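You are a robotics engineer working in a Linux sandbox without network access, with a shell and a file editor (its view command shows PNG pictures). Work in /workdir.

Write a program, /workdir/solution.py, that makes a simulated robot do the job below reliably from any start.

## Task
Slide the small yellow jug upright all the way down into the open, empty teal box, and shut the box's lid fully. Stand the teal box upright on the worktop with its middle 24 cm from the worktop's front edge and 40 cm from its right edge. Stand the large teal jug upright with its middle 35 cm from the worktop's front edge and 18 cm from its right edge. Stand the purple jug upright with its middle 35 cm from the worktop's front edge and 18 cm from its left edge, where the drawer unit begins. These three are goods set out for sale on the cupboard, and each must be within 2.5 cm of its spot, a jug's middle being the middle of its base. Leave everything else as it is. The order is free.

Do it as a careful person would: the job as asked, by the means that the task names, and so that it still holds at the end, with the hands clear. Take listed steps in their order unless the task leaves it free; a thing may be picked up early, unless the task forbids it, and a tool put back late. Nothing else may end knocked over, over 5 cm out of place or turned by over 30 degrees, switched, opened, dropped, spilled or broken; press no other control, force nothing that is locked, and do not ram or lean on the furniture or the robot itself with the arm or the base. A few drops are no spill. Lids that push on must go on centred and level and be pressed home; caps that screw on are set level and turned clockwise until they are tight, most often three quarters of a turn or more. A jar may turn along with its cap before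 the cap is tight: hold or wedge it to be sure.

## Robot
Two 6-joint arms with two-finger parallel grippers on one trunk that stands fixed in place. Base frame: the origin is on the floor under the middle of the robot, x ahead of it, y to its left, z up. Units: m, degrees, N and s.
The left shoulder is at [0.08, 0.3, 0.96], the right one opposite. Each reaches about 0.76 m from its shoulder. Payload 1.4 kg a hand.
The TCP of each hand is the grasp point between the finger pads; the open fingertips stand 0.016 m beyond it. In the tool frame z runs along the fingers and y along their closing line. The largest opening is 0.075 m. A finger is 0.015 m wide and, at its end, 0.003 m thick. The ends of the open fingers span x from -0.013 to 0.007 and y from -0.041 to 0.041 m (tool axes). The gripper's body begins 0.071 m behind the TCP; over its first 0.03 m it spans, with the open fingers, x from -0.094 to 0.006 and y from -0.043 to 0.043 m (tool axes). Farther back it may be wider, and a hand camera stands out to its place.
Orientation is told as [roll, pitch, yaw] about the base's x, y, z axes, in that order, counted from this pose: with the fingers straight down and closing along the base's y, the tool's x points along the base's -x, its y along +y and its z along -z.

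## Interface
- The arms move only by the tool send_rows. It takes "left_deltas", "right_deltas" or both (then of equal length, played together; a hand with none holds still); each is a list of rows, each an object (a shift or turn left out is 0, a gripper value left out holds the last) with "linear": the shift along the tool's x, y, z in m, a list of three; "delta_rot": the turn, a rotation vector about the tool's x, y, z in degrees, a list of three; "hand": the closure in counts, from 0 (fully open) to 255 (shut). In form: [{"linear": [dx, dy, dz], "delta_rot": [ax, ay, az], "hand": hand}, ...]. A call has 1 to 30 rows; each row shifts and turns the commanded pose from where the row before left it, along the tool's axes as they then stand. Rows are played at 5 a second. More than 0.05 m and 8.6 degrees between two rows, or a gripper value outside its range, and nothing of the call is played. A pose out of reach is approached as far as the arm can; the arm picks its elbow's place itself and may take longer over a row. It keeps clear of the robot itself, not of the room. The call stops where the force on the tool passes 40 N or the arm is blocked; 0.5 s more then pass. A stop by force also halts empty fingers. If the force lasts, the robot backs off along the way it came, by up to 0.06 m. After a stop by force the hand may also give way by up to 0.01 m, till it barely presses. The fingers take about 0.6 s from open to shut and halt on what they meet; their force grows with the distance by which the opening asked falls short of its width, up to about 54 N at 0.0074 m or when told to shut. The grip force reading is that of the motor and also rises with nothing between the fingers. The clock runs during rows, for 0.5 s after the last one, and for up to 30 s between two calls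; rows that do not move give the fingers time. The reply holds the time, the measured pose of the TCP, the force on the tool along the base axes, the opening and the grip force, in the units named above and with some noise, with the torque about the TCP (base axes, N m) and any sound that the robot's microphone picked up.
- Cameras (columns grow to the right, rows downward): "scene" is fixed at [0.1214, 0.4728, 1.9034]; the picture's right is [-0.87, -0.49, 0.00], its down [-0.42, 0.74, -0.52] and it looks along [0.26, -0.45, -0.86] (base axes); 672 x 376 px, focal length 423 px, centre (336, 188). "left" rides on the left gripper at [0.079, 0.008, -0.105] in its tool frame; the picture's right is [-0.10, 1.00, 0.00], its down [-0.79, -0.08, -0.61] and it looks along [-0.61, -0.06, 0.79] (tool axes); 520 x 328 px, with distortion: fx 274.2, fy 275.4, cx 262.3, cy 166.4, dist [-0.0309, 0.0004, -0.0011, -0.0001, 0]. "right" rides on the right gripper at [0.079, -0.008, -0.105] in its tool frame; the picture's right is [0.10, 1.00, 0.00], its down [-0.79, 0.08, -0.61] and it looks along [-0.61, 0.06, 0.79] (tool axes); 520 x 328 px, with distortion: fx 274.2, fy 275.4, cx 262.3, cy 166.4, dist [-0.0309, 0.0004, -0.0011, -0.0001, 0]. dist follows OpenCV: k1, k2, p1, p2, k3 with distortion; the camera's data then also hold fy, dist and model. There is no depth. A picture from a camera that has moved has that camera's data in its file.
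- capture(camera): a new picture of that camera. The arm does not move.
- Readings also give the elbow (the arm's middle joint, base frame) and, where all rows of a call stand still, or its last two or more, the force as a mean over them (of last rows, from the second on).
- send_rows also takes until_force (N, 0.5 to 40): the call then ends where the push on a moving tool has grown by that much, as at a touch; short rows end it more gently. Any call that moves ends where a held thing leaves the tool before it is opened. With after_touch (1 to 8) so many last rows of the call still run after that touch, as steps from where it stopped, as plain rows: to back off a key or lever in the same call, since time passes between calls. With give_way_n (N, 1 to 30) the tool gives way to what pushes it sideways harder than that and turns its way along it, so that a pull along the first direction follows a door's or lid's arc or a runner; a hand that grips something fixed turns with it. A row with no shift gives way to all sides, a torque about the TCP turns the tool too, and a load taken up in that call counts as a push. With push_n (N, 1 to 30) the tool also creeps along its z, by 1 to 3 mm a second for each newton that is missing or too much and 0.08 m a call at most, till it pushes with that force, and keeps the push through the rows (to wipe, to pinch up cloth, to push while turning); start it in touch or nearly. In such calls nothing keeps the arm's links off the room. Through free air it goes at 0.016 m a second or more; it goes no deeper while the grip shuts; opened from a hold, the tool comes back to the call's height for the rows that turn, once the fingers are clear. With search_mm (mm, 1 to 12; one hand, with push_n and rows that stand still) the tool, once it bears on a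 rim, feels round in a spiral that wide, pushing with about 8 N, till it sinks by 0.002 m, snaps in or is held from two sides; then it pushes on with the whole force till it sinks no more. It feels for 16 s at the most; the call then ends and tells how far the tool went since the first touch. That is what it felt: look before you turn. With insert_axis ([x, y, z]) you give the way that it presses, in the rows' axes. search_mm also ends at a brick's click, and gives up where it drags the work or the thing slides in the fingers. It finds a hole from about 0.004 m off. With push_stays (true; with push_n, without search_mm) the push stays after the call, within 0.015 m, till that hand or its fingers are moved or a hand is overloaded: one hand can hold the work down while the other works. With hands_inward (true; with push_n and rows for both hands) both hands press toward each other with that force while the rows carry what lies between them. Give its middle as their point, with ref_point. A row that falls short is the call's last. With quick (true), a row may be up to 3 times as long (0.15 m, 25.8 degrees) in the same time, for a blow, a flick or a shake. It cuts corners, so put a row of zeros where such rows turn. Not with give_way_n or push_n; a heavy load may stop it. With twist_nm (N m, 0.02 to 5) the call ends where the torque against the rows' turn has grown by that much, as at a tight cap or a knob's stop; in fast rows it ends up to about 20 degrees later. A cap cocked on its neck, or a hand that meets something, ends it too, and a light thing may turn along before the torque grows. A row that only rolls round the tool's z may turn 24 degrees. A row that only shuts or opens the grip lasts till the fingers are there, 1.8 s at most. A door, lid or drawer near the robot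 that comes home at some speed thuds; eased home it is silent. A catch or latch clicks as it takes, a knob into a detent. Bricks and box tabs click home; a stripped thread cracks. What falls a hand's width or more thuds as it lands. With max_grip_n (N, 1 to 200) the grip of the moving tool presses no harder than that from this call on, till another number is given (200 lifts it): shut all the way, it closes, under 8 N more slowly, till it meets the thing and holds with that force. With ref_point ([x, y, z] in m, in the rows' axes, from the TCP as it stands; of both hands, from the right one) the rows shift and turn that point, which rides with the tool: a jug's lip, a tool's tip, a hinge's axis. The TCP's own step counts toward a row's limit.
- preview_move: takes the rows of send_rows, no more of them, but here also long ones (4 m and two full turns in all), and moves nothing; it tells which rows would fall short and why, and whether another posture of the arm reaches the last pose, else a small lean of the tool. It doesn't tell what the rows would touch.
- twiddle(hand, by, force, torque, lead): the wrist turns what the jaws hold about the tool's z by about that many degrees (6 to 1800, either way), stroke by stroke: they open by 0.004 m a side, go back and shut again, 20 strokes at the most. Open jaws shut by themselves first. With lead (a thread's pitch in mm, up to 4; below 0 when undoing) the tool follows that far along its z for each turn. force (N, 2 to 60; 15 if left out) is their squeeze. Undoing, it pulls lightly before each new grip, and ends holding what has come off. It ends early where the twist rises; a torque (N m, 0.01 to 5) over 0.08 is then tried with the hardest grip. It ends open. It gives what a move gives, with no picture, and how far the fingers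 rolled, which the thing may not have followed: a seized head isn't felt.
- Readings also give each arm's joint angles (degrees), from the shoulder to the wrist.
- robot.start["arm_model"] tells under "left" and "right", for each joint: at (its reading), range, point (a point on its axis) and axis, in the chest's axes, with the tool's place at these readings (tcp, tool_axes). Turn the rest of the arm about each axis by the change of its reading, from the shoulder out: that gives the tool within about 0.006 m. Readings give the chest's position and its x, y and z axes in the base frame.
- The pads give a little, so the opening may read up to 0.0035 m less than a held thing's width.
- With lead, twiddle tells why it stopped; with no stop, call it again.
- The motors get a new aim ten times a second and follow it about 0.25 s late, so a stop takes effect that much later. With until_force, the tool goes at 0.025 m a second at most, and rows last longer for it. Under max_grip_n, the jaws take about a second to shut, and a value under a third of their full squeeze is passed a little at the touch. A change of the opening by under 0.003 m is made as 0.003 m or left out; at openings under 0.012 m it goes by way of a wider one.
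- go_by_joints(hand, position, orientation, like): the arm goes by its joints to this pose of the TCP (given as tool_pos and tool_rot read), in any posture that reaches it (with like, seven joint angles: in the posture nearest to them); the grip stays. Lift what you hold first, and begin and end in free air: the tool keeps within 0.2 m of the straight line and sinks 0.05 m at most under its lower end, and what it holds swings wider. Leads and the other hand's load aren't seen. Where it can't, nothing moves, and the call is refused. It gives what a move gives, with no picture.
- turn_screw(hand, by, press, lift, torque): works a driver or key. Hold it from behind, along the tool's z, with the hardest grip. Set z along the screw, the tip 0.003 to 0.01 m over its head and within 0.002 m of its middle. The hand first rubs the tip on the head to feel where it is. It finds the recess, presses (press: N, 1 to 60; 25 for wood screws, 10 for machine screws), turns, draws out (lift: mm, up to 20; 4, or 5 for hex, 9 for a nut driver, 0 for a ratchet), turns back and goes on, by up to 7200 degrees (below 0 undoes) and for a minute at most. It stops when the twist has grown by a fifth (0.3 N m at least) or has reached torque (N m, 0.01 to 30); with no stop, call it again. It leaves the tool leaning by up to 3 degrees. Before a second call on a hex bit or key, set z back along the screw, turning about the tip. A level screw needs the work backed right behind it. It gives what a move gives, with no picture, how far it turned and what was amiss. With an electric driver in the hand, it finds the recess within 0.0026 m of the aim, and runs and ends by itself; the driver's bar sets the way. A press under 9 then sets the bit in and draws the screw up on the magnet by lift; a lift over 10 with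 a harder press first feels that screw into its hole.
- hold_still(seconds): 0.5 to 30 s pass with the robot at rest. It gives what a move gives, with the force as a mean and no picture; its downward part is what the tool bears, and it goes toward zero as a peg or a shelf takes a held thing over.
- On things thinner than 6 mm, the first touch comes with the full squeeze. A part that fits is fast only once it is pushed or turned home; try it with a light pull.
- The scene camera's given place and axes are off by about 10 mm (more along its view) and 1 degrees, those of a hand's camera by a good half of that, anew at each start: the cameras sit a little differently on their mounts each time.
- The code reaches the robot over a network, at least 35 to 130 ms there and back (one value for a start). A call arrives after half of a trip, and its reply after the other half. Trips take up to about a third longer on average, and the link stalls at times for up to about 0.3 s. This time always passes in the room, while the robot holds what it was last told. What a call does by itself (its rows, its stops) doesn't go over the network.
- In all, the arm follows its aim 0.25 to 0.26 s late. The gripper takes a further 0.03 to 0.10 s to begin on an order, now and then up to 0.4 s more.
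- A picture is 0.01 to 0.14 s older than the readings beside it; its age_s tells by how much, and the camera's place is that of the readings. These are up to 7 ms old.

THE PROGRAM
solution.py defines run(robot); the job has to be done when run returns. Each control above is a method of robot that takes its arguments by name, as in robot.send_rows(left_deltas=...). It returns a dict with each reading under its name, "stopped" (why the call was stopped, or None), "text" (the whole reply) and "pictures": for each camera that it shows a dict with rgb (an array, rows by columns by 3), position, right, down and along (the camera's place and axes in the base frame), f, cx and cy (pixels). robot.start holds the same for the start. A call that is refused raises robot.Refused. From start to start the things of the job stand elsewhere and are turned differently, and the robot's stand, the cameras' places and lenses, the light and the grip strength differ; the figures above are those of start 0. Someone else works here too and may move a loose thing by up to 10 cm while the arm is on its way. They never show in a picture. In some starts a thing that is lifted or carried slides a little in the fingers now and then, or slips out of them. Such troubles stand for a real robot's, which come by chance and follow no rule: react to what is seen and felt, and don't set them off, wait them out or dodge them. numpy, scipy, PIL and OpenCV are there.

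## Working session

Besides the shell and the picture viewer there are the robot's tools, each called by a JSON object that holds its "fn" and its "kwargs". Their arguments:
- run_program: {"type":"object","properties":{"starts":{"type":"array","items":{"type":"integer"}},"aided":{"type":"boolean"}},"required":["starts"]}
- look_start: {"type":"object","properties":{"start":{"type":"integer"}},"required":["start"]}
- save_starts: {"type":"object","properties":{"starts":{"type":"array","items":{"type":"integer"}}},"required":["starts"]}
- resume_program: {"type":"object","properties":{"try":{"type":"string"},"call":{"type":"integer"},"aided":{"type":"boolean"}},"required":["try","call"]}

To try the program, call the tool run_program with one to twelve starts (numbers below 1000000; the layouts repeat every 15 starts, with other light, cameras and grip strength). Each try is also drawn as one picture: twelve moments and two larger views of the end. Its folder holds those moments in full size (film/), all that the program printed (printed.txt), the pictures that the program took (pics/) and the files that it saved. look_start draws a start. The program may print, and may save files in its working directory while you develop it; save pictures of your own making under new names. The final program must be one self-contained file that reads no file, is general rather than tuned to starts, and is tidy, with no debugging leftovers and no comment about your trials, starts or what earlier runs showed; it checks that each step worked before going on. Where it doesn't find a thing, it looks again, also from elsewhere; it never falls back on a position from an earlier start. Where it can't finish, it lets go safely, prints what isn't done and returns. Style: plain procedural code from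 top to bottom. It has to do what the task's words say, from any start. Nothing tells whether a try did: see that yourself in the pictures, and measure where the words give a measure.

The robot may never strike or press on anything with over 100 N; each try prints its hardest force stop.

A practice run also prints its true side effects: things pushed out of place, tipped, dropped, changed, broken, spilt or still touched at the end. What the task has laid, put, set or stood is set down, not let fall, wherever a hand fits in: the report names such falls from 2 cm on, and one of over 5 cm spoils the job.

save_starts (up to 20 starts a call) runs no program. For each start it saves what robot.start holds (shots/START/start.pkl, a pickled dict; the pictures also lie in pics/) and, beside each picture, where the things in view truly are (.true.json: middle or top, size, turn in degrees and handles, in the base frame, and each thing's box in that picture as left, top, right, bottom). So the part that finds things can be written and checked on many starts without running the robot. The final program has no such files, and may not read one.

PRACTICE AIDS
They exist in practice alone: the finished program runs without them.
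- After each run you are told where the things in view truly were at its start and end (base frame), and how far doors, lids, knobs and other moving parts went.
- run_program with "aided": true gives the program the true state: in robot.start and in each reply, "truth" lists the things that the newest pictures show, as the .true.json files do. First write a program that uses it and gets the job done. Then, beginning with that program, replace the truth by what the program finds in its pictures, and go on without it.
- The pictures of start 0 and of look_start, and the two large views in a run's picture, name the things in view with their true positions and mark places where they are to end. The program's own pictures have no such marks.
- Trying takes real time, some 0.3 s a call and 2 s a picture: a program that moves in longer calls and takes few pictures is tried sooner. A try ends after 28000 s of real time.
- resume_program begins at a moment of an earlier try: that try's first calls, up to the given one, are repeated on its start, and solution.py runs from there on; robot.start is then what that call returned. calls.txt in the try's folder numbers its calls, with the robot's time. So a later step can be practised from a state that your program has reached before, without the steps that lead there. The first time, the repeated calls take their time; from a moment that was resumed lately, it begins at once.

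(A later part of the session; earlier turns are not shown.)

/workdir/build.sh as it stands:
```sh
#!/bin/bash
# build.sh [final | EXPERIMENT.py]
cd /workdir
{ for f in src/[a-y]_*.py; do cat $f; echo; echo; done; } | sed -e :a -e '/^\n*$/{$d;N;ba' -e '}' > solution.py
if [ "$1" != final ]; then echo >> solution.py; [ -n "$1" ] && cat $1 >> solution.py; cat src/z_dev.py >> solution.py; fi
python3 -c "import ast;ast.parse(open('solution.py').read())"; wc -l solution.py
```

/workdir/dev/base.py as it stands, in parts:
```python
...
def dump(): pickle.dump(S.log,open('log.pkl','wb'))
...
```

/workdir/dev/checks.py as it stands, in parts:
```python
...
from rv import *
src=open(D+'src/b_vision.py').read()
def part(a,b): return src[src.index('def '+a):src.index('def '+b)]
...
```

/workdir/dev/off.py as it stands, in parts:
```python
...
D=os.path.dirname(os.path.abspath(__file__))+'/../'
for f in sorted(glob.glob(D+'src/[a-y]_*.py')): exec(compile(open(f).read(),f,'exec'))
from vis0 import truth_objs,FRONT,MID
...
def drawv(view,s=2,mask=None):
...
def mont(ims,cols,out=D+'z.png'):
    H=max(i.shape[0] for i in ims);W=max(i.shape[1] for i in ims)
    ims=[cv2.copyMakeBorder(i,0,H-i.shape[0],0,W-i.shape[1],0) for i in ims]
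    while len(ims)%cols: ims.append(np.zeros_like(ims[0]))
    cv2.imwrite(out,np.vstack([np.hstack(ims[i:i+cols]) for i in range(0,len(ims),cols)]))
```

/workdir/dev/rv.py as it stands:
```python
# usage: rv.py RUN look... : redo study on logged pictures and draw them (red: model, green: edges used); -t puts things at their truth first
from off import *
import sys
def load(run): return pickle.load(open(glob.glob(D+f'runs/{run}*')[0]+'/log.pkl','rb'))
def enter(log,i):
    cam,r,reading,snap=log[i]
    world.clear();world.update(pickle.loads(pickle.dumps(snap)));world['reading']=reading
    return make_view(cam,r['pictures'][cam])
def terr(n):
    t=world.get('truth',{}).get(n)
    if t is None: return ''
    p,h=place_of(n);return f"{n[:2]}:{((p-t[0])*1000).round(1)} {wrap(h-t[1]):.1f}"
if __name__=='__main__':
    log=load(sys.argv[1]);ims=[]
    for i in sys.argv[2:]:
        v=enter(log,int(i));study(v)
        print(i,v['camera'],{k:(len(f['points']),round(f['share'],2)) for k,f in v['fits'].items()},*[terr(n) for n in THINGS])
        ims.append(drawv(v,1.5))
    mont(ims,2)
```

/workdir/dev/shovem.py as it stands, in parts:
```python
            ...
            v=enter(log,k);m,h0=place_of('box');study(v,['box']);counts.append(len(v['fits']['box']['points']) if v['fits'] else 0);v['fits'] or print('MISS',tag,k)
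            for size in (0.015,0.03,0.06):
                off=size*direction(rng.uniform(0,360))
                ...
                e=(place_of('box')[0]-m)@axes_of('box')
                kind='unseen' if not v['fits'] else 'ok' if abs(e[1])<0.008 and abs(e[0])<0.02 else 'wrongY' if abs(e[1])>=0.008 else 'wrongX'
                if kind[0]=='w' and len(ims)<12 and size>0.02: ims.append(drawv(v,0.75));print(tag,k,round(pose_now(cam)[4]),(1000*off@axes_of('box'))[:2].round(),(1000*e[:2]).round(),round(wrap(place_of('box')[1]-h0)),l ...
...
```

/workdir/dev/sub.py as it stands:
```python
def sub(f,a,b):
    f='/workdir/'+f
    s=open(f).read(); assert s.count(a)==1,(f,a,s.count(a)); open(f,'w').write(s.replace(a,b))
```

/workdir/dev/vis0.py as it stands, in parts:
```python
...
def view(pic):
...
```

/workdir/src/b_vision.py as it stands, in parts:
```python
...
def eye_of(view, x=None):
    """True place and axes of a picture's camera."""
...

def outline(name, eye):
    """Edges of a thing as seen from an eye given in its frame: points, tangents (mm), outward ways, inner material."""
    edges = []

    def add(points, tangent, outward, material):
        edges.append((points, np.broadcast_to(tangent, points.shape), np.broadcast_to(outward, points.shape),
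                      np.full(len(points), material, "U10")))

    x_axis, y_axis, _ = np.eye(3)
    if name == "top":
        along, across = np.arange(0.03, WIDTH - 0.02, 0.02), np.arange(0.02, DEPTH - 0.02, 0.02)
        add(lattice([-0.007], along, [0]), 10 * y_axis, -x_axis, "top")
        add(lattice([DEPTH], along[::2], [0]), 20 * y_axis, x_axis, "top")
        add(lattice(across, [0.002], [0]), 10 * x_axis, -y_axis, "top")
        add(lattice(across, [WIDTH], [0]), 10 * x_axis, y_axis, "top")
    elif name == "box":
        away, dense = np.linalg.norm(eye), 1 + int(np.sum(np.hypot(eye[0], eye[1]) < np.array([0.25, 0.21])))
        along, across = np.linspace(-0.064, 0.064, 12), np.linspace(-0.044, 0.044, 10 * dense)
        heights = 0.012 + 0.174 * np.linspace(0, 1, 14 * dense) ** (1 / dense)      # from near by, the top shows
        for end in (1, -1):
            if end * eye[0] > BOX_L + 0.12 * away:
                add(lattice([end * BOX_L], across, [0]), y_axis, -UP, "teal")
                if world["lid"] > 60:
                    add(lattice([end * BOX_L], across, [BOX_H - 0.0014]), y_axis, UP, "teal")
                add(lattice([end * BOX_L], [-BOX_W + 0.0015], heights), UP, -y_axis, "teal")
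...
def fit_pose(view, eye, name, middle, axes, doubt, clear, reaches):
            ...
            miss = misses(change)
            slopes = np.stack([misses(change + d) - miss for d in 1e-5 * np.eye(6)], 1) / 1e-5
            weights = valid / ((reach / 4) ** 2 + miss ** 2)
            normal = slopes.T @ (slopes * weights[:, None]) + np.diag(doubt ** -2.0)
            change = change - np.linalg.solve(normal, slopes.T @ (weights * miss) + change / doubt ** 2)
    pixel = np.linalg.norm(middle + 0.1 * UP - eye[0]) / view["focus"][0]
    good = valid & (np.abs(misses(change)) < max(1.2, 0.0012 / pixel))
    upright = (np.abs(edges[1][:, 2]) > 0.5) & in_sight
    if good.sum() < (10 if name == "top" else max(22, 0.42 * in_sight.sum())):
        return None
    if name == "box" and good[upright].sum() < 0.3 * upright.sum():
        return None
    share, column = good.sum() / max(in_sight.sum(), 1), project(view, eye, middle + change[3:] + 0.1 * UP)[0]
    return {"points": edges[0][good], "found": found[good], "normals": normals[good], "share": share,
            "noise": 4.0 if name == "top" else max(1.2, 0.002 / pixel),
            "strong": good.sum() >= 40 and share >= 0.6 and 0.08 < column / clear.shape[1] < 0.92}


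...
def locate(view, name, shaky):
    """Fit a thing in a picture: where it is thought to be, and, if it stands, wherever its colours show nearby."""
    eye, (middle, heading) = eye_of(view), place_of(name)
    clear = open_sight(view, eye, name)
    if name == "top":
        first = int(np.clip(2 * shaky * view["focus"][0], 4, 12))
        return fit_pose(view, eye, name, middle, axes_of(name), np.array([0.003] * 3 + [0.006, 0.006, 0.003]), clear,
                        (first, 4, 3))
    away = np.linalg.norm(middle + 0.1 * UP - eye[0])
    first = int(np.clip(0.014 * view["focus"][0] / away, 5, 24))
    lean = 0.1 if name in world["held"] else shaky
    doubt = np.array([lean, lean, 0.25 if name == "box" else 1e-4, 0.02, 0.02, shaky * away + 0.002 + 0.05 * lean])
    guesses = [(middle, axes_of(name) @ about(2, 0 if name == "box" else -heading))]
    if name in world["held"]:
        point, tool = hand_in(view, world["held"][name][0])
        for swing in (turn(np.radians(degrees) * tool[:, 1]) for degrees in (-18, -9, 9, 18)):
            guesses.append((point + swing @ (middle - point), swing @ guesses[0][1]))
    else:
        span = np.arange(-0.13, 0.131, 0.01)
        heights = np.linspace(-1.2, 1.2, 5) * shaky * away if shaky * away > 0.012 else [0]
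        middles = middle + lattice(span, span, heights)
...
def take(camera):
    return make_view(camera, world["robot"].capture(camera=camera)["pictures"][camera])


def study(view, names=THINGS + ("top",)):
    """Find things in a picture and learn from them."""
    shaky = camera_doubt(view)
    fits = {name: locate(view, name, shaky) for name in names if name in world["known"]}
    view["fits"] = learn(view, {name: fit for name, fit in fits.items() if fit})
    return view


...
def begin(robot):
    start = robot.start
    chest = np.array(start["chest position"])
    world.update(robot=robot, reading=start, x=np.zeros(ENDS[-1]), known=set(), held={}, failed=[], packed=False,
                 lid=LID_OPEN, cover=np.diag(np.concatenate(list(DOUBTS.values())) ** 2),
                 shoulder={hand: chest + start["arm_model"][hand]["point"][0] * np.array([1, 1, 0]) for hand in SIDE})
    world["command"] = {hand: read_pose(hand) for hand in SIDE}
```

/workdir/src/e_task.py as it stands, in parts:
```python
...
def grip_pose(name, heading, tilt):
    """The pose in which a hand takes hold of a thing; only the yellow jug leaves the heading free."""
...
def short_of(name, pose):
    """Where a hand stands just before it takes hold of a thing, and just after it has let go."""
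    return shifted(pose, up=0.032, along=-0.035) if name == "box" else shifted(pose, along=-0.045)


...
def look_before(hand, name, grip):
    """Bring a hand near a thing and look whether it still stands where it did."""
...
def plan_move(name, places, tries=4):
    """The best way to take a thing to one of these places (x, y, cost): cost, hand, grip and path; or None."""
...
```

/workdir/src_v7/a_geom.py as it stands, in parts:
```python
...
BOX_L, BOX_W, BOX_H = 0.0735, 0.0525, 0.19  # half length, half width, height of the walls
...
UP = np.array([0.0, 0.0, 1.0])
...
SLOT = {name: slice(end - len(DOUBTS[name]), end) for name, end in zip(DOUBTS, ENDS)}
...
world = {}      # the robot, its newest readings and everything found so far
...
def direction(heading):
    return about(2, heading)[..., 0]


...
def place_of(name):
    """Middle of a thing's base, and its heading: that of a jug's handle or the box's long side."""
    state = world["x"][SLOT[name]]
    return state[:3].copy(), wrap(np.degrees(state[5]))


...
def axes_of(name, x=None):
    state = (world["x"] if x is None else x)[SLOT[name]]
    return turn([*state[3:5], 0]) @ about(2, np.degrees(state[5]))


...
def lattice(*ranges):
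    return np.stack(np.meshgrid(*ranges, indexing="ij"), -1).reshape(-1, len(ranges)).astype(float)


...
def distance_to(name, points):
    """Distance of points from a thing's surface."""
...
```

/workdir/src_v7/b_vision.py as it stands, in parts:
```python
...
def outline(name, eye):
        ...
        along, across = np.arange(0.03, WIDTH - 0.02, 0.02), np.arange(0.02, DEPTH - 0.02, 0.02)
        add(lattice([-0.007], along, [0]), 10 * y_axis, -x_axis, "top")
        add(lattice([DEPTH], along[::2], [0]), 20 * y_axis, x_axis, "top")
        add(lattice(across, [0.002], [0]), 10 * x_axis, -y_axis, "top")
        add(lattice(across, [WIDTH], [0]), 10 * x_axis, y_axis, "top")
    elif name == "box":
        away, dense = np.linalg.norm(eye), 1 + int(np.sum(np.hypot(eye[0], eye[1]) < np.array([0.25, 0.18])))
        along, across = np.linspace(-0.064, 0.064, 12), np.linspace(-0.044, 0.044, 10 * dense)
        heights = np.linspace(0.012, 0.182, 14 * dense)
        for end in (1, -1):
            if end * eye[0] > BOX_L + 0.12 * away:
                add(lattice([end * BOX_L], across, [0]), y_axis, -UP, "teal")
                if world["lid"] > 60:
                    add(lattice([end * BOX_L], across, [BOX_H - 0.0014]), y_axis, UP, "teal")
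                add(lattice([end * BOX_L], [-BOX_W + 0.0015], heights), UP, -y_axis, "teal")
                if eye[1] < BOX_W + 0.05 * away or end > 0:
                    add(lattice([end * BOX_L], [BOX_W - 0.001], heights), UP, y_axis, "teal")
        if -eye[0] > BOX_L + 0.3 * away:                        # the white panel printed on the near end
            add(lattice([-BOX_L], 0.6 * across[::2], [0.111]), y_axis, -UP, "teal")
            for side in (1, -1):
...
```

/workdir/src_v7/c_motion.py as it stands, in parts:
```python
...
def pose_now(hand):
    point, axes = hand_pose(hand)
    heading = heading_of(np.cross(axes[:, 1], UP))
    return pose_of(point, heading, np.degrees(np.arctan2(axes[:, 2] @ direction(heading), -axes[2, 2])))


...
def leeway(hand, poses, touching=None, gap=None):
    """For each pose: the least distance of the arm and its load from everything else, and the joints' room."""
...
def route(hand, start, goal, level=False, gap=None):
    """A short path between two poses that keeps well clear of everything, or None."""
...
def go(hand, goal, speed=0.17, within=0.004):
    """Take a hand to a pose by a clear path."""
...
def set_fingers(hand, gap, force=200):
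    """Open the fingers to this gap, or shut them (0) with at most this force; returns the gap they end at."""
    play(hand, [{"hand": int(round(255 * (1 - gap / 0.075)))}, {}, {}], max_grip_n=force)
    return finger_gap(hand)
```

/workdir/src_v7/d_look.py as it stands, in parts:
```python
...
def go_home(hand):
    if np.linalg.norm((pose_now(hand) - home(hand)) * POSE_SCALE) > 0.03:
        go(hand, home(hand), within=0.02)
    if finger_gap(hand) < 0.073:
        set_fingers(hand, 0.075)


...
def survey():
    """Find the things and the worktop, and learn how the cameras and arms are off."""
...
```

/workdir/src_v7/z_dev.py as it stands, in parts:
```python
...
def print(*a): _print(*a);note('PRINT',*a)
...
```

View /workdir/z.png

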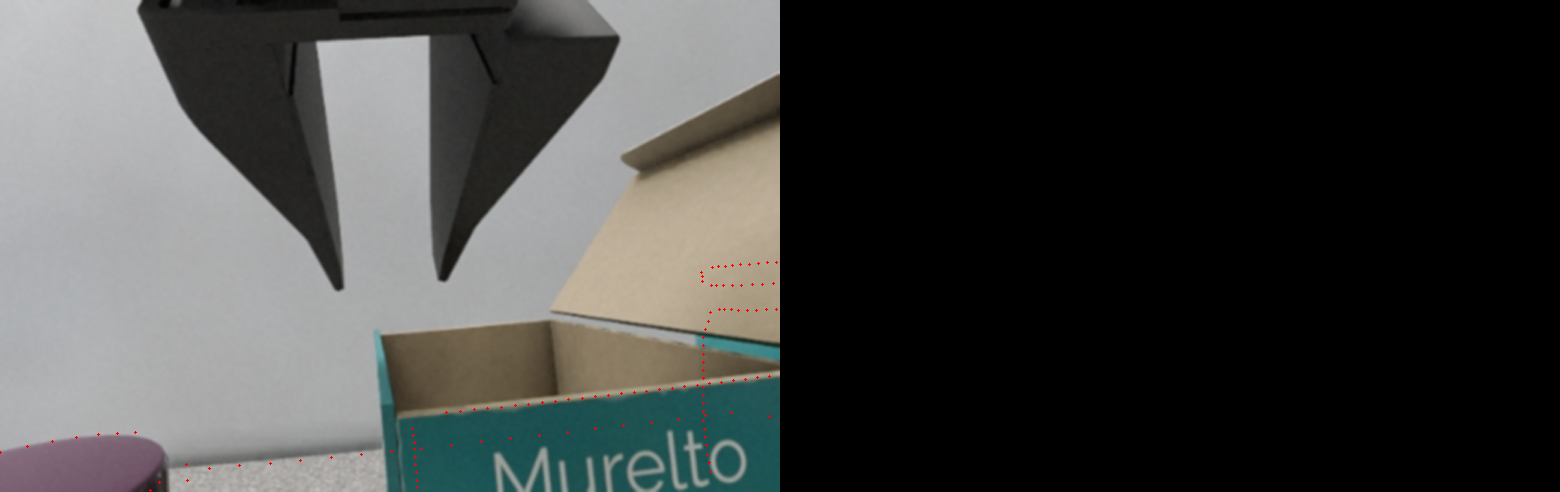

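```bash
cd /workdir && python - <<'EOF'
import sys
sys.path.insert(0,'dev')
from sub import sub
sub('src/b_vision.py','''    first = int(np.clip(0.014 * view["focus"][0] / away, 5, 24))
''','''    first = int(np.clip(0.014 * view["focus"][0] / away, 5, 24))
    if name == "box" and distance_to(name, eye[0]) < 0.14:
        first = 32
''')
sub('src/b_vision.py','''    return {"points": edges[0][good],''','''    return {"up": (good[upright].sum(), upright.sum()), "points": edges[0][good],''')
sub('dev/off.py',"D+'src/[a-y]_*.py'","D+os.environ.get('SRC','src')+'/[a-y]_*.py'")
EOF
cd dev && export OMP_NUM_THREADS=1 && cat > reg.py <<'EOF'
# box fits in all logged hand pictures after the survey
from rv import *
out={}
for d in sorted(glob.glob(D+'runs/02[5-9]_*')+glob.glob(D+'runs/03*')):
    try: log=pickle.load(open(d+'/log.pkl','rb'))
    except Exception: continue
    tag=d.split('/')[-1]
    for k,(cam,r,rd,snap) in enumerate(log):
        if 'box' not in snap['known'] or k<9: continue
        v=enter(log,k);dist=np.linalg.norm((eye_of(v)[0]-place_of('box')[0])[:2]);m=place_of('box')[0]
        kind='grip' if cam!='scene' and 0.025<rd[cam+'_finger_gap']<0.035 else 'held' if snap['held'] else 'into' if (k+1<len(log) and not snap['packed'] and log[k+1][3]['packed']) else 'scene' if cam=='scene' else 'other'
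        study(v,['box']);f=v['fits'].get('box')
        out[f'{tag}:{k}']=(kind,dist,place_of('box')[0]-m,None if not f else (len(f['points']),f['share'],f.get('up')))
pickle.dump(out,open(sys.argv[1],'wb'))
EOF
time (SRC=src_v7 python reg.py /tmp/r7.pkl & python reg.py /tmp/r8.pkl; wait)
cat > regc.py <<'EOF'
import pickle,numpy as np
a,b=(pickle.load(open(f'/tmp/{n}.pkl','rb')) for n in ('r7','r8'))
for kind in ('grip','into','held','scene','other'):
    K=[k for k in a if a[k][0]==kind]
    up=sorted((b[k][3][2][0]/b[k][3][2][1],k) for k in K if b[k][3] and b[k][3][2] and b[k][3][2][1])
    print(kind,len(K),'old',sum(bool(a[k][3]) for k in K),'new',sum(bool(b[k][3]) for k in K),'lost',[k for k in K if a[k][3] and not b[k][3]][:8],'differ',[(k,(1000*a[k][2][:2]).round().tolist(),(1000*b[k][2][:2]).round().tolist()) for k in K if np.linalg.norm(a[k][2]-b[k][2])>0.003][:8],'upright',np.percentile([u[0] for u in up],[0,2,10,50]).round(2) if up else '')
EOF
python regc.py
```

```text
grip 94 old 82 new 85 lost ['025_start261:36'] differ [] upright [0.53 0.9  1.   1.  ]
into 35 old 35 new 34 lost ['026_start262:36'] differ [('025_start220:30', [-1.0, 1.0], [3.0, 2.0]), ('025_start242:36', [3.0, 1.0], [7.0, 2.0]), ('025_start252:34', [0.0, 0.0], [4.0, 1.0]), ('025_start254:28', [-2.0, 1.0], [2.0, 1.0]), ('025_start257:28', [1.0, 2.0], [5.0, 3.0]), ('025_start261:30', [-1.0, 1.0], [3.0, 3.0]), ('025_start262:32', [-0.0, 2.0], [3.0, 3.0]), ('026_start242:28', [2.0, 1.0], [6.0, 2.0])] upright [0.92 0.92 1.   1.  ]
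held 178 old 89 new 89 lost [] differ [] upright [0.7  0.73 0.8  0.9 ]
scene 335 old 249 new 238 lost ['025_start258:48', '025_start261:45', '026_start263:12', '026_start263:16', '026_start263:20', '026_start263:32', '026_start268:20', '028_start284:47'] differ [] upright [0.32 0.38 0.5  0.75]
other 858 old 617 new 616 lost ['029_start330:14'] differ [] upright [0.45 0.58 0.71 0.94]
real	3m26.553s
user	6m45.341s
sys	0m1.252s
```

```bash
cd /workdir && cp src_v7/b_vision.py src/b_vision.py && python - <<'EOF'
import sys
sys.path.insert(0,'dev')
from sub import sub
sub('src/b_vision.py','''def outline(name, eye):''','''def at_rim(name, eye):
    """Tells whether an eye, given in a thing's frame, is so close before the box's rim that it sees little else."""
    return name == "box" and np.hypot(eye[0], eye[1]) < 0.22 and eye[2] < BOX_H + 0.04


def outline(name, eye):''')
sub('src/b_vision.py','''        heights = np.linspace(0.012, 0.182, 14 * dense)
''','''        heights = np.linspace(0.012, 0.182, 14 * dense)
        if at_rim(name, eye):
            across, heights = np.linspace(-0.044, 0.044, 30), np.linspace(0.14, 0.186, 24)
''')
sub('src/b_vision.py','''    if good.sum() < (10 if name == "top" else max(22, 0.42 * in_sight.sum())):''','''    needed = 0.8 if at_rim(name, (eye[0] - middle) @ axes) else 0.42
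    if good.sum() < (10 if name == "top" else max(22, needed * in_sight.sum())):''')
sub('src/b_vision.py','''    first = int(np.clip(0.014 * view["focus"][0] / away, 5, 24))
''','''    first = 32 if at_rim(name, eye[0] - middle) else int(np.clip(0.014 * view["focus"][0] / away, 5, 24))
''')
EOF
cd dev && export OMP_NUM_THREADS=1 && sed -i 's/for size in (0.015,0.03,0.06)/for size in (0.008,0.015,0.03,0.06,0.08)/' shovem.py && (python reg.py /tmp/r8.pkl & (python shovem.py | tail -n 4; SRC=src_v7 python shovem.py | tail -n 1); wait); python regc.py
```

```text
027_start279 14 72 [-41.  69.] [-8. 20.] 12 59 1.02
027_start279 22 72 [-56.  57.] [-9. 20.] 11 60 1.0
[33, 34, 34, 34, 35, 35, 37, 37, 37, 37, 37, 37, 38, 38, 38, 38, 40, 40, 40, 40, 41, 41, 41, 41, 41, 41, 41, 42, 43, 43, 43, 43, 43, 43, 45, 45, 45, 45, 45, 46, 47, 47, 49, 50, 50, 50, 51, 51, 53, 55, 56, 56, 56, 56, 57, 58, 60, 60, 71, 72]
{0.008: {'ok': 57, 'unseen': 1, 'wrongY': 2}, 0.015: {'ok': 31, 'unseen': 17, 'wrongY': 8, 'wrongX': 4}, 0.03: {'wrongX': 8, 'unseen': 39, 'wrongY': 9, 'ok': 4}, 0.06: {'unseen': 52, 'ok': 7, 'wrongY': 1}, 0.08: {'unseen': 58, 'wrongY': 2}}
{0.008: {'ok': 43, 'unseen': 17}, 0.015: {'wrongY': 9, 'ok': 20, 'unseen': 31}, 0.03: {'wrongX': 8, 'unseen': 47, 'wrongY': 4, 'ok': 1}, 0.06: {'unseen': 58, 'wrongY': 1, 'ok': 1}, 0.08: {'unseen': 60}}
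grip 94 old 82 new 86 lost [] differ [] upright 
into 35 old 35 new 35 lost [] differ [] upright 
held 178 old 89 new 89 lost [] differ [] upright 
scene 335 old 249 new 249 lost [] differ [] upright 
other 858 old 617 new 617 lost [] differ [] upright 
```

```bash
cd /workdir/dev && export OMP_NUM_THREADS=1 && sed -i "s/kind='unseen' if not v\['fits'\] else 'ok' if abs(e\[1\])<0.008/kind='unseen' if not v['fits'] else 'moved' if np.linalg.norm(place_of('box')[0]-m-off)>0.015 else 'ok' if abs(e[1])<0.011/; s/'wrongY' if abs(e\[1\])>=0.008/'wrongY' if abs(e[1])>=0.011/; s/for size in (0.008,0.015,0.03,0.06,0.08)/for size in (0.015,0.03,0.03,0.045,0.06,0.08)/" shovem.py && (python shovem.py > /tmp/s8.txt & SRC=src_v7 python shovem.py > /tmp/s7.txt; wait); tail -n 1 /tmp/s7.txt; cat /tmp/s8.txt | cut -c1-420
```

```text
{0.015: {'ok': 21, 'unseen': 32, 'wrongY': 6, 'moved': 1}, 0.03: {'unseen': 89, 'wrongX': 16, 'wrongY': 13, 'moved': 2}, 0.045: {'unseen': 57, 'wrongX': 3}, 0.06: {'unseen': 59, 'moved': 1}, 0.08: {'unseen': 59, 'moved': 1}}
026_start209 24 58 [30.  3.] [30.  2.] 0 40 0.91
026_start209 24 58 [45. -3.] [45. -3.] 0 44 0.88
026_start209 42 65 [-30.  -5.] [-30.  -5.] 0 26 1.0
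026_start253 18 58 [30. -3.] [43.  1.] 5 56 0.84
026_start253 18 58 [45. -6.] [44. -6.] 0 27 0.84
026_start254 18 59 [ 23. -19.] [ 23. -19.] 0 45 0.96
026_start254 18 58 [ 27. -12.] [ 27. -12.] 0 45 0.96
026_start254 34 65 [ 36. -27.] [ 36. -27.] 0 29 0.74
026_start263 34 58 [-29.   8.] [-29.   7.] 0 36 0.97
026_start264 18 59 [ 41. -19.] [ 41. -19.] 0 30 0.67
026_start264 36 58 [29. -6.] [29. -5.] 0 40 0.89
026_start264 36 58 [30.  3.] [30.  2.] 0 41 0.91
[33, 34, 34, 34, 35, 35, 37, 37, 37, 37, 37, 37, 38, 38, 38, 38, 40, 40, 40, 40, 41, 41, 41, 41, 41, 41, 41, 42, 43, 43, 43, 43, 43, 43, 45, 45, 45, 45, 45, 46, 47, 47, 49, 50, 50, 50, 51, 51, 53, 55, 56, 56, 56, 56, 57, 58, 60, 60, 71, 72]
{0.015: {'ok': 24, 'wrongY': 10, 'unseen': 15, 'moved': 11}, 0.03: {'unseen': 77, 'wrongX': 17, 'wrongY': 17, 'moved': 9}, 0.045: {'wrongX': 4, 'unseen': 49, 'wrongY': 4, 'moved': 3}, 0.06: {'unseen': 50, 'wrongY': 3, 'moved': 7}, 0.08: {'unseen': 55, 'moved': 4, 'wrongY': 1}}
```

```bash
cd /workdir && cat > exp/offs.py <<'EOF'
def run(robot):
    import pickle
    begin(robot)
    survey()
    rng = np.random.default_rng(int(place_of("box")[0][1] * 1e4) % 1000)
    plan = plan_move("box", np.array([[*place_of("box")[0][:2], 0]]))
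    hand, grip = plan[1], plan[2]
    look_before(hand, "box", grip)
    set_fingers(hand, 0.03)
    notes = []
    for k in range(200):
        off = rng.uniform(0.015, 0.1) * direction(rng.uniform(0, 360)) * (k > 0)
        pose = short_of("box", grip_pose("box", 0, rng.choice([58, 58, 65])))
        pose[:3] += off
        gaps, room = leeway(hand, pose)
        if gaps < 0.008 or room < 4 or route(hand, pose_now(hand), pose) is None:
            continue
        go(hand, pose, 0.12)
        take(hand)
        notes.append((len(_log) - 1, off))
        if len(notes) == 40:
            break
    pickle.dump(notes, open("offs.pkl", "wb"))
    go_home(hand)


EOF
./build.sh exp/offs.py
```

```text
1747 solution.py
```

{"fn": "run_program", "kwargs": {"starts": [300,303,307,308]}}

```text
start 300: the program ran to its end; ended at 118 s after 128 calls; force stops 0; side effects: none; picture: runs/032_start300/film.png
truly, at the start (base frame, m): small vacuum jug middle [0.49, -0.094, 0.945], turned 151.0 degrees; small jug box middle [0.541, 0.079, 0.966], turned -180.0 degrees; store cupboard worktop top [0.598, -0.05, 0.87], turned -90.0 degrees; small jug box lid middle [0.541, -0.009, 1.103], turned to 133.6 degrees (shut 0.0, open 170.0); large vacuum jug middle [0.401, -0.329, 0.972], turned -180.0 degrees; medium vacuum jug middle [0.467, 0.274, 0.957], turned -180.0 degrees; medium jug lid middle [0.483, 0.274, 1.04], turned 180.0 degrees; large jug lid middle [0.417, -0.329, 1.07], turned 180.0 degrees; small jug lid middle [0.504, -0.102, 1.015], turned 151.0 degrees
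truly, at the end (base frame, m): small vacuum jug middle [0.49, -0.094, 0.945], turned 151.0 degrees; small jug box middle [0.541, 0.079, 0.966], turned -180.0 degrees; store cupboard worktop top [0.598, -0.05, 0.87], turned -90.0 degrees; small jug box lid middle [0.541, -0.009, 1.103], turned to 133.6 degrees (shut 0.0, open 170.0); large vacuum jug middle [0.401, -0.329, 0.972], turned -180.0 degrees; medium vacuum jug middle [0.467, 0.274, 0.957], turned -180.0 degrees; large jug lid middle [0.417, -0.329, 1.07], turned 180.0 degrees; medium jug lid middle [0.483, 0.274, 1.04], turned 180.0 degrees; small jug lid middle [0.504, -0.102, 1.015], turned 151.0 degrees
truly, parts that move: small jug box lid turns from 0 (shut) to 170 (open) degrees: 133.6 at the start, 133.6 to 133.6 on the way, 133.6 at the end

start 303: the program ran to its end; ended at 137 s after 131 calls; force stops 0; side effects: none; picture: runs/032_start303/film.png
truly, at the start (base frame, m): small vacuum jug middle [0.525, -0.003, 0.945], turned 107.0 degrees; small jug box middle [0.535, 0.15, 0.966], turned -180.0 degrees; small jug box lid middle [0.535, 0.062, 1.103], turned to 133.6 degrees (shut 0.0, open 170.0); large vacuum jug middle [0.452, -0.278, 0.972], turned -180.0 degrees; medium vacuum jug middle [0.453, 0.304, 0.957], turned -180.0 degrees; medium jug lid middle [0.469, 0.304, 1.04], turned 180.0 degrees; large jug lid middle [0.468, -0.278, 1.07], turned 180.0 degrees; right store cupboard door middle [0.397, -0.249, 0.491], turned to 0.0 degrees (shut 0.0, open 108.0); top supply unit drawer middle [0.582, 0.67, 0.744], slid to 0.0 (shut 0.0, open 0.445); small jug lid middle [0.53, -0.019, 1.015], turned 107.0 degrees
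truly, at the end (base frame, m): small vacuum jug middle [0.525, -0.003, 0.945], turned 107.0 degrees; small jug box middle [0.535, 0.15, 0.966], turned -180.0 degrees; store cupboard worktop top [0.648, -0.05, 0.87], turned -90.0 degrees; small jug box lid middle [0.535, 0.062, 1.103], turned to 133.6 degrees (shut 0.0, open 170.0); large vacuum jug middle [0.452, -0.278, 0.972], turned -180.0 degrees; medium vacuum jug middle [0.453, 0.304, 0.957], turned -180.0 degrees; large jug lid middle [0.468, -0.278, 1.07], turned 180.0 degrees; medium jug lid middle [0.469, 0.304, 1.04], turned 180.0 degrees; small jug lid middle [0.53, -0.019, 1.015], turned 107.0 degrees
truly, parts that move: small jug box lid turns from 0 (shut) to 170 (open) degrees: 133.6 at the start, 133.6 to 133.6 on the way, 133.6 at the end; right store cupboard door turns from 0 (shut) to 108 (open) degrees: 0 at the start, 0 to 0 on the way, 0 at the end; top supply unit drawer slides from 0 (shut) to 445 (open) mm: 0 at the start, 0 to 0 on the way, 0 at the end

start 307: the program ran to its end; ended at 129 s after 134 calls; force stops 0; side effects: none; picture: runs/032_start307/film.png
truly, at the start (base frame, m): small vacuum jug middle [0.531, -0.188, 0.945], turned -3.0 degrees; small jug box middle [0.528, 0.023, 0.966], turned -180.0 degrees; store cupboard worktop top [0.648, -0.05, 0.87], turned -90.0 degrees; small jug box lid middle [0.528, -0.065, 1.103], turned to 133.6 degrees (shut 0.0, open 170.0); large vacuum jug middle [0.472, -0.374, 0.972], turned -180.0 degrees; medium vacuum jug middle [0.461, 0.288, 0.957], turned -180.0 degrees; medium jug lid middle [0.477, 0.288, 1.04], turned 180.0 degrees; large jug lid middle [0.488, -0.374, 1.07], turned 180.0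 degrees; small jug lid middle [0.515, -0.187, 1.015], turned -3.0 degrees; right store cupboard door middle [0.397, -0.249, 0.491], turned to 0.0 degrees (shut 0.0, open 108.0); left store cupboard door middle [0.397, 0.149, 0.491], turned to 0.0 degrees (shut 0.0, open 108.0)
truly, at the end (base frame, m): small vacuum jug middle [0.531, -0.188, 0.945], turned -3.0 degrees; small jug box middle [0.528, 0.023, 0.966], turned -180.0 degrees; store cupboard worktop top [0.648, -0.05, 0.87], turned -90.0 degrees; small jug box lid middle [0.528, -0.065, 1.103], turned to 133.6 degrees (shut 0.0, open 170.0); large vacuum jug middle [0.472, -0.374, 0.972], turned -180.0 degrees; medium vacuum jug middle [0.461, 0.288, 0.957], turned -180.0 degrees; medium jug lid middle [0.477, 0.288, 1.04], turned 180.0 degrees; large jug lid middle [0.488, -0.374, 1.07], turned 180.0 degrees; small jug lid middle [0.515, -0.187, 1.015], turned -3.0 degrees
truly, parts that move: small jug box lid turns from 0 (shut) to 170 (open) degrees: 133.6 at the start, 133.6 to 133.6 on the way, 133.6 at the end; right store cupboard door turns from 0 (shut) to 108 (open) degrees: 0 at the start, 0 to 0 on the way, 0 at the end; left store cupboard door turns from 0 (shut) to 108 (open) degrees: 0 at the start, 0 to 0 on the way, 0 at the end

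start 308: the program ran to its end; ended at 133 s after 133 calls; force stops 0; side effects: none; picture: runs/032_start308/film.png
truly, at the start (base frame, m): small vacuum jug middle [0.538, -0.128, 0.945], turned -31.0 degrees; small jug box middle [0.52, 0.069, 0.966], turned -180.0 degrees; store cupboard worktop top [0.648, 0.0, 0.87], turned -90.0 degrees; small jug box lid middle [0.52, -0.019, 1.103], turned to 133.6 degrees (shut 0.0, open 170.0); large vacuum jug middle [0.455, -0.335, 0.972], turned -180.0 degrees; medium vacuum jug middle [0.498, 0.263, 0.957], turned -180.0 degrees; medium jug lid middle [0.514, 0.263, 1.04], turned 180.0 degrees; large jug lid middle [0.471, -0.335, 1.07], turned 180.0 degrees; small jug lid middle [0.524, -0.12, 1.015], turned -31.0 degrees; right store cupboard door middle [0.397, -0.199, 0.491], turned to 0.0 degrees (shut 0.0, open 108.0); left store cupboard door middle [0.397, 0.199, 0.491], turned to 0.0 degrees (shut 0.0, open 108.0)
truly, at the end (base frame, m): small vacuum jug middle [0.538, -0.128, 0.945], turned -31.0 degrees; small jug box middle [0.52, 0.069, 0.966], turned -180.0 degrees; store cupboard worktop top [0.648, 0.0, 0.87], turned -90.0 degrees; small jug box lid middle [0.52, -0.019, 1.103], turned to 133.6 degrees (shut 0.0, open 170.0); large vacuum jug middle [0.455, -0.335, 0.972], turned -180.0 degrees; medium vacuum jug middle [0.498, 0.263, 0.957], turned -180.0 degrees; large jug lid middle [0.471, -0.335, 1.07], turned 180.0 degrees; medium jug lid middle [0.514, 0.263, 1.04], turned 180.0 degrees; small jug lid middle [0.524, -0.12, 1.015], turned -31.0 degrees
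truly, parts that move: small jug box lid turns from 0 (shut) to 170 (open) degrees: 133.6 at the start, 133.6 to 133.6 on the way, 133.6 at the end; right store cupboard door turns from 0 (shut) to 108 (open) degrees: 0 at the start, 0 to 0 on the way, 0 at the end; left store cupboard door turns from 0 (shut) to 108 (open) degrees: 0 at the start, 0 to 0 on the way, 0 at the end
```

```bash
cd /workdir && ./build.sh final && cd dev && export OMP_NUM_THREADS=1 && cat > shove2.py <<'EOF'
from rv import *
res={};ims=[]
for d in sorted(glob.glob(D+'runs/032_*')):
    log=pickle.load(open(d+'/log.pkl','rb'))
    for k,off in pickle.load(open(d+'/offs.pkl','rb')):
        v=enter(log,k);m=place_of('box')[0];world['x'][SLOT['box']][:3]+=off;study(v)
        e=(place_of('box')[0]-m)@axes_of('box');f=v['fits'].get('box')
        kind='unseen' if not f else 'moved' if np.linalg.norm(place_of('box')[0]-m-off)>0.015 else 'ok' if abs(e[1])<0.011 and abs(e[0])<0.02 else 'wrongY' if abs(e[1])>=0.011 else 'wrongX'
        size='0' if not off.any() else '<3' if np.linalg.norm(off)<0.03 else '<5' if np.linalg.norm(off)<0.05 else '>5'
        res.setdefault(size,{}).setdefault(kind,0);res[size][kind]+=1
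        if kind[0]=='w': print(d[-3:],k,round(pose_now(v['camera'])[4]),(1000*off[:2]).round(),(1000*e[:2]).round(),len(f['points']),round(f['share'],2),end=' | ');ims.append(drawv(v,0.75))
print();print(res)
if ims: mont(ims[:12],4)
EOF
SRC=src_v7 python shove2.py; python shove2.py
```

```text
1645 solution.py
300 14 65 [  5. -26.] [  5. -26.] 26 0.81 | 300 19 65 [ 27. -19.] [ 27. -18.] 27 0.93 | 300 49 58 [ -0. -22.] [  0. -22.] 24 0.75 | 307 13 65 [24. -3.] [23. -3.] 35 1.0 | 308 11 65 [32.  6.] [33.  7.] 27 0.96 | 308 15 65 [ 32. -29.] [ 31. -29.] 31 0.94 | 308 26 65 [19. 20.] [18. 20.] 23 0.68 | 308 30 64 [-26.  29.] [-26.  29.] 26 0.72 | 308 33 65 [-2. 16.] [-2. 16.] 26 0.76 | 308 39 58 [20. 15.] [19. 15.] 22 0.79 | 308 42 66 [ 49. -41.] [ 50. -41.] 26 1.0 | 
{'0': {'ok': 4}, '>5': {'unseen': 86, 'wrongY': 1}, '<5': {'unseen': 39, 'wrongY': 3, 'wrongX': 1}, '<3': {'wrongY': 5, 'unseen': 16, 'ok': 4, 'wrongX': 1}}
300 19 65 [ 27. -19.] [ 27. -18.] 27 0.84 | 300 23 66 [ 38. -12.] [ 37. -12.] 22 1.0 | 303 13 59 [ 24. -23.] [ 23. -23.] 26 0.9 | 303 18 59 [31. -9.] [30. -9.] 23 0.96 | 303 25 59 [33. -6.] [32. -6.] 23 0.96 | 307 13 65 [24. -3.] [23. -3.] 41 1.0 | 307 25 58 [ 10. -13.] [  9. -12.] 34 0.81 | 307 40 58 [ 33. -23.] [ 32. -23.] 22 0.92 | 307 47 65 [-33.  -3.] [-34.  -3.] 37 0.86 | 307 49 58 [ 26. -25.] [ 25. -25.] 24 0.86 | 308 11 65 [32.  6.] [33.  7.] 27 0.96 | 308 22 58 [-33.  15.] [-33.  16.] 29 0.78 | 308 32 58 [-2. 22.] [-3. 23.] 33 0.62 | 308 42 66 [ 49. -41.] [ 50. -41.] 26 1.0 | 
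{'0': {'ok': 4}, '>5': {'unseen': 81, 'moved': 5, 'wrongY': 1}, '<5': {'unseen': 31, 'moved': 2, 'wrongY': 6, 'wrongX': 4}, '<3': {'unseen': 16, 'moved': 4, 'ok': 3, 'wrongX': 1, 'wrongY': 2}}
```

```bash
cd /workdir && python - <<'EOF'
import sys
sys.path.insert(0,'dev')
from sub import sub
sub('src/b_vision.py','''        if at_rim(name, eye):
            across, heights = np.linspace(-0.044, 0.044, 30), np.linspace(0.14, 0.186, 24)
''','''        if at_rim(name, eye):                                   # the rim alone is too few points for a fit
            across, heights = np.linspace(-0.044, 0.044, 18), np.linspace(0.14, 0.186, 40)
''')
EOF
cd dev && export OMP_NUM_THREADS=1 && sed -i "s/runs\/03\*')/runs\/03[01]*')/" reg.py shovem.py && (python shove2.py > /tmp/a.txt & python shovem.py | grep -E "MISS|^\["; wait); cat /tmp/a.txt
```

```text
MISS 026_start277 18
[0, 24, 25, 28, 28, 29, 30, 31, 31, 31, 32, 32, 32, 32, 32, 32, 34, 34, 34, 35, 36, 36, 36, 36, 37, 37, 38, 38, 39, 39, 40, 40, 40, 41, 41, 42, 42, 42, 43, 47, 47, 48, 49, 50, 51, 51, 53, 55, 57, 61, 62, 62, 62, 63, 64, 65, 67, 68, 87, 88]
307 13 65 [24. -3.] [23. -3.] 36 1.0 | 307 36 65 [-80.   5.] [-80.   5.] 32 0.8 | 307 47 65 [-33.  -3.] [-34.  -3.] 36 0.92 | 308 22 58 [-33.  15.] [-33.  16.] 29 0.78 | 308 32 58 [-2. 22.] [-3. 23.] 24 0.43 | 
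{'0': {'ok': 4}, '>5': {'unseen': 82, 'moved': 4, 'wrongX': 1}, '<5': {'unseen': 39, 'moved': 2, 'wrongX': 1, 'wrongY': 1}, '<3': {'unseen': 19, 'moved': 4, 'wrongX': 1, 'wrongY': 1, 'ok': 1}}
```

```bash
cd /workdir && sed -i 's/np.linspace(0.14, 0.186, 40)/np.linspace(0.16, 0.187, 34)/; s/np.linspace(-0.044, 0.044, 18), np/np.linspace(-0.044, 0.044, 20), np/' src/b_vision.py && cd dev && export OMP_NUM_THREADS=1 && (python shove2.py > /tmp/a.txt & python shovem.py | grep -E "MISS|^\["; wait); cat /tmp/a.txt; python rv2.py 026_start277:18 031_start305:38 029_start335:38 028_start209:18 026_start254:34 027_start282:22
```

```text
MISS 026_start258 24
MISS 026_start277 18
[0, 0, 31, 33, 35, 37, 38, 40, 40, 40, 41, 41, 41, 41, 42, 42, 44, 44, 44, 46, 46, 47, 47, 47, 48, 48, 49, 50, 50, 51, 52, 53, 53, 53, 53, 54, 56, 56, 57, 58, 62, 64, 65, 68, 69, 70, 71, 74, 75, 79, 79, 81, 82, 82, 82, 83, 84, 87, 88, 88]
300 28 64 [-55.  12.] [-54.  11.] 44 0.88 | 307 13 65 [24. -3.] [23. -3.] 47 1.0 | 307 36 65 [-80.   5.] [-80.   5.] 44 0.83 | 307 47 65 [-33.  -3.] [-34.  -3.] 48 0.92 | 308 22 58 [-33.  15.] [-33.  16.] 29 0.78 | 308 32 58 [-2. 22.] [-3. 23.] 29 0.54 | 
{'0': {'ok': 4}, '>5': {'unseen': 79, 'wrongY': 1, 'moved': 6, 'wrongX': 1}, '<5': {'unseen': 39, 'moved': 2, 'wrongX': 1, 'wrongY': 1}, '<3': {'unseen': 19, 'moved': 4, 'wrongX': 1, 'wrongY': 1, 'ok': 1}}
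026_start277:18 left {}
031_start305:38 right {'purple': (49, np.float64(0.6)), 'box': (35, np.float64(1.0)), 'top': (14, np.float64(1.0))}
029_start335:38 right {'purple': (61, np.float64(0.74)), 'box': (48, np.float64(1.0)), 'top': (14, np.float64(1.0))}
028_start209:18 left {'box': (33, np.float64(1.0))}
026_start254:34 right {'purple': (57, np.float64(0.75)), 'box': (41, np.float64(1.0))}
027_start282:22 right {'box': (44, np.float64(1.0))}
```

View /workdir/z.png

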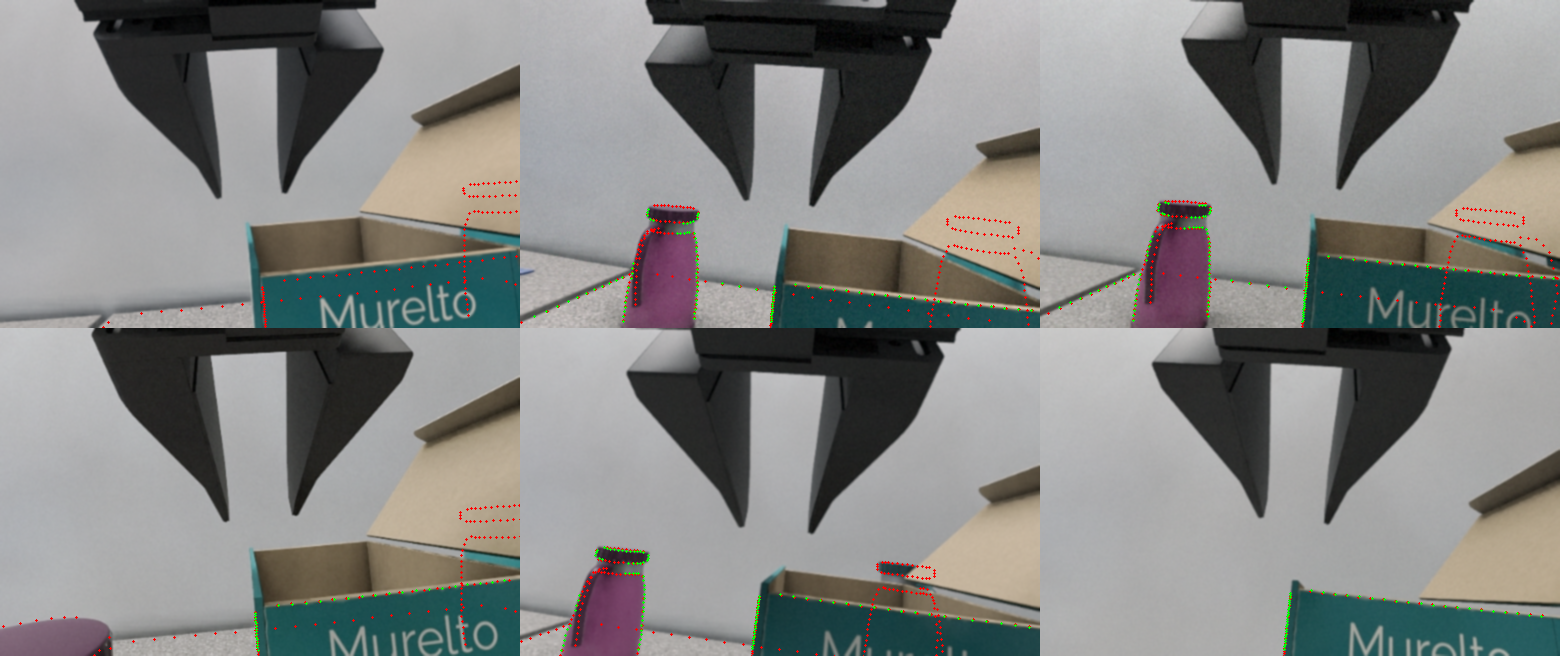

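```bash
cd /workdir && python - <<'EOF'
import sys
sys.path.insert(0,'dev')
from sub import sub
sub('src/b_vision.py','''        if at_rim(name, eye):                                   # the rim alone is too few points for a fit
            across, heights = np.linspace(-0.044, 0.044, 20), np.linspace(0.16, 0.187, 34)
''','')
sub('src/b_vision.py','''    elif name == "box":
        away, dense''','''    elif at_rim(name, eye):                                     # the near rim, and the corner or the band beyond it
        add(lattice([-BOX_L], np.linspace(-0.044, 0.044, 20), [BOX_H - 0.0014]), y_axis, UP, "teal")
        add(lattice([-0.048 if eye[1] > BOX_W else -BOX_L], [BOX_W - 0.0005], np.linspace(0.16, 0.187, 34)), UP, y_axis,
            "teal")
    elif name == "box":
        away, dense''')
EOF
cd dev && export OMP_NUM_THREADS=1 && (python shove2.py > /tmp/a.txt & python shovem.py | grep -E "MISS|^\["; wait); cat /tmp/a.txt;  python reg.py /tmp/r8.pkl; sed -i 's/>0.003\]\[:8\]/>0.002][:14]/' regc.py; python regc.py
```

```text
[31, 33, 35, 37, 40, 40, 40, 41, 41, 41, 41, 41, 42, 42, 43, 44, 44, 44, 45, 45, 46, 46, 46, 46, 47, 47, 48, 48, 48, 48, 49, 49, 50, 51, 52, 52, 52, 53, 53, 53, 53, 53, 53, 53, 54, 54, 54, 54, 54, 54, 54, 54, 54, 54, 54, 54, 54, 54, 54, 54]
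300 28 64 [-55.  12.] [-54.  11.] 44 0.86 | 300 29 65 [-64.  -3.] [-65.  -3.] 47 0.87 | 300 31 57 [-25. -11.] [-27. -10.] 44 1.0 | 300 47 64 [-31.   0.] [-32.  -0.] 41 0.91 | 300 48 57 [-31.   4.] [-30.   4.] 54 1.0 | 303 17 57 [-57.   5.] [-56.   5.] 48 0.89 | 303 19 65 [-33.  14.] [-31.  13.] 49 0.94 | 303 40 58 [-43.  10.] [-41.   9.] 49 0.91 | 307 13 65 [24. -3.] [23. -3.] 47 1.0 | 307 24 58 [-36.  12.] [-34.  11.] 51 0.94 | 307 28 58 [-22. -10.] [-23. -10.] 54 1.0 | 307 36 65 [-80.   5.] [-80.   5.] 45 0.85 | 307 47 65 [-33.  -3.] [-34.  -3.] 50 0.93 | 308 11 65 [32.  6.] [34.  6.] 50 1.0 | 308 22 57 [-33.  15.] [-30.  14.] 50 0.94 | 
{'0': {'ok': 4}, '>5': {'unseen': 73, 'wrongY': 1, 'wrongX': 3, 'moved': 10}, '<5': {'unseen': 34, 'moved': 1, 'wrongX': 5, 'wrongY': 3}, '<3': {'unseen': 14, 'wrongX': 3, 'ok': 7, 'moved': 2}}
grip 94 old 82 new 87 lost ['025_start261:36'] differ [('026_start262:18', [0.0, 0.0], [70.0, -31.0])] upright 
into 35 old 35 new 35 lost [] differ [] upright 
held 178 old 89 new 89 lost [] differ [] upright 
scene 335 old 249 new 249 lost [] differ [] upright 
other 858 old 617 new 617 lost [] differ [] upright 
```

```bash
cd /workdir && python - <<'EOF'
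import sys
sys.path.insert(0,'dev')
from sub import sub
sub('src/b_vision.py','''first = 32 if at_rim(name, eye[0] - middle) else int(''','''first = int(''')
EOF
cd dev && export OMP_NUM_THREADS=1 && (python shove2.py > /tmp/a.txt & python shovem.py | grep -E "MISS|^\["; wait); cat /tmp/a.txt
```

```text
[31, 33, 35, 37, 40, 40, 40, 41, 41, 41, 41, 42, 42, 43, 44, 44, 44, 45, 45, 46, 46, 46, 46, 47, 47, 48, 48, 48, 48, 48, 49, 50, 51, 52, 52, 52, 53, 53, 53, 53, 53, 53, 53, 54, 54, 54, 54, 54, 54, 54, 54, 54, 54, 54, 54, 54, 54, 54, 54, 54]
300 31 57 [-25. -11.] [-27. -10.] 44 1.0 | 300 47 64 [-31.   0.] [-32.  -0.] 41 0.91 | 300 48 57 [-31.   4.] [-30.   4.] 54 1.0 | 303 19 65 [-33.  14.] [-31.  13.] 49 0.94 | 307 13 65 [24. -3.] [23. -3.] 47 1.0 | 307 28 58 [-22. -10.] [-23. -10.] 54 1.0 | 307 36 65 [-80.   5.] [-80.   5.] 45 0.85 | 307 47 65 [-33.  -3.] [-34.  -3.] 48 0.92 | 
{'0': {'ok': 4}, '>5': {'unseen': 83, 'moved': 3, 'wrongX': 1}, '<5': {'unseen': 38, 'moved': 1, 'wrongX': 3, 'wrongY': 1}, '<3': {'unseen': 15, 'wrongX': 3, 'ok': 7, 'moved': 1}}
```

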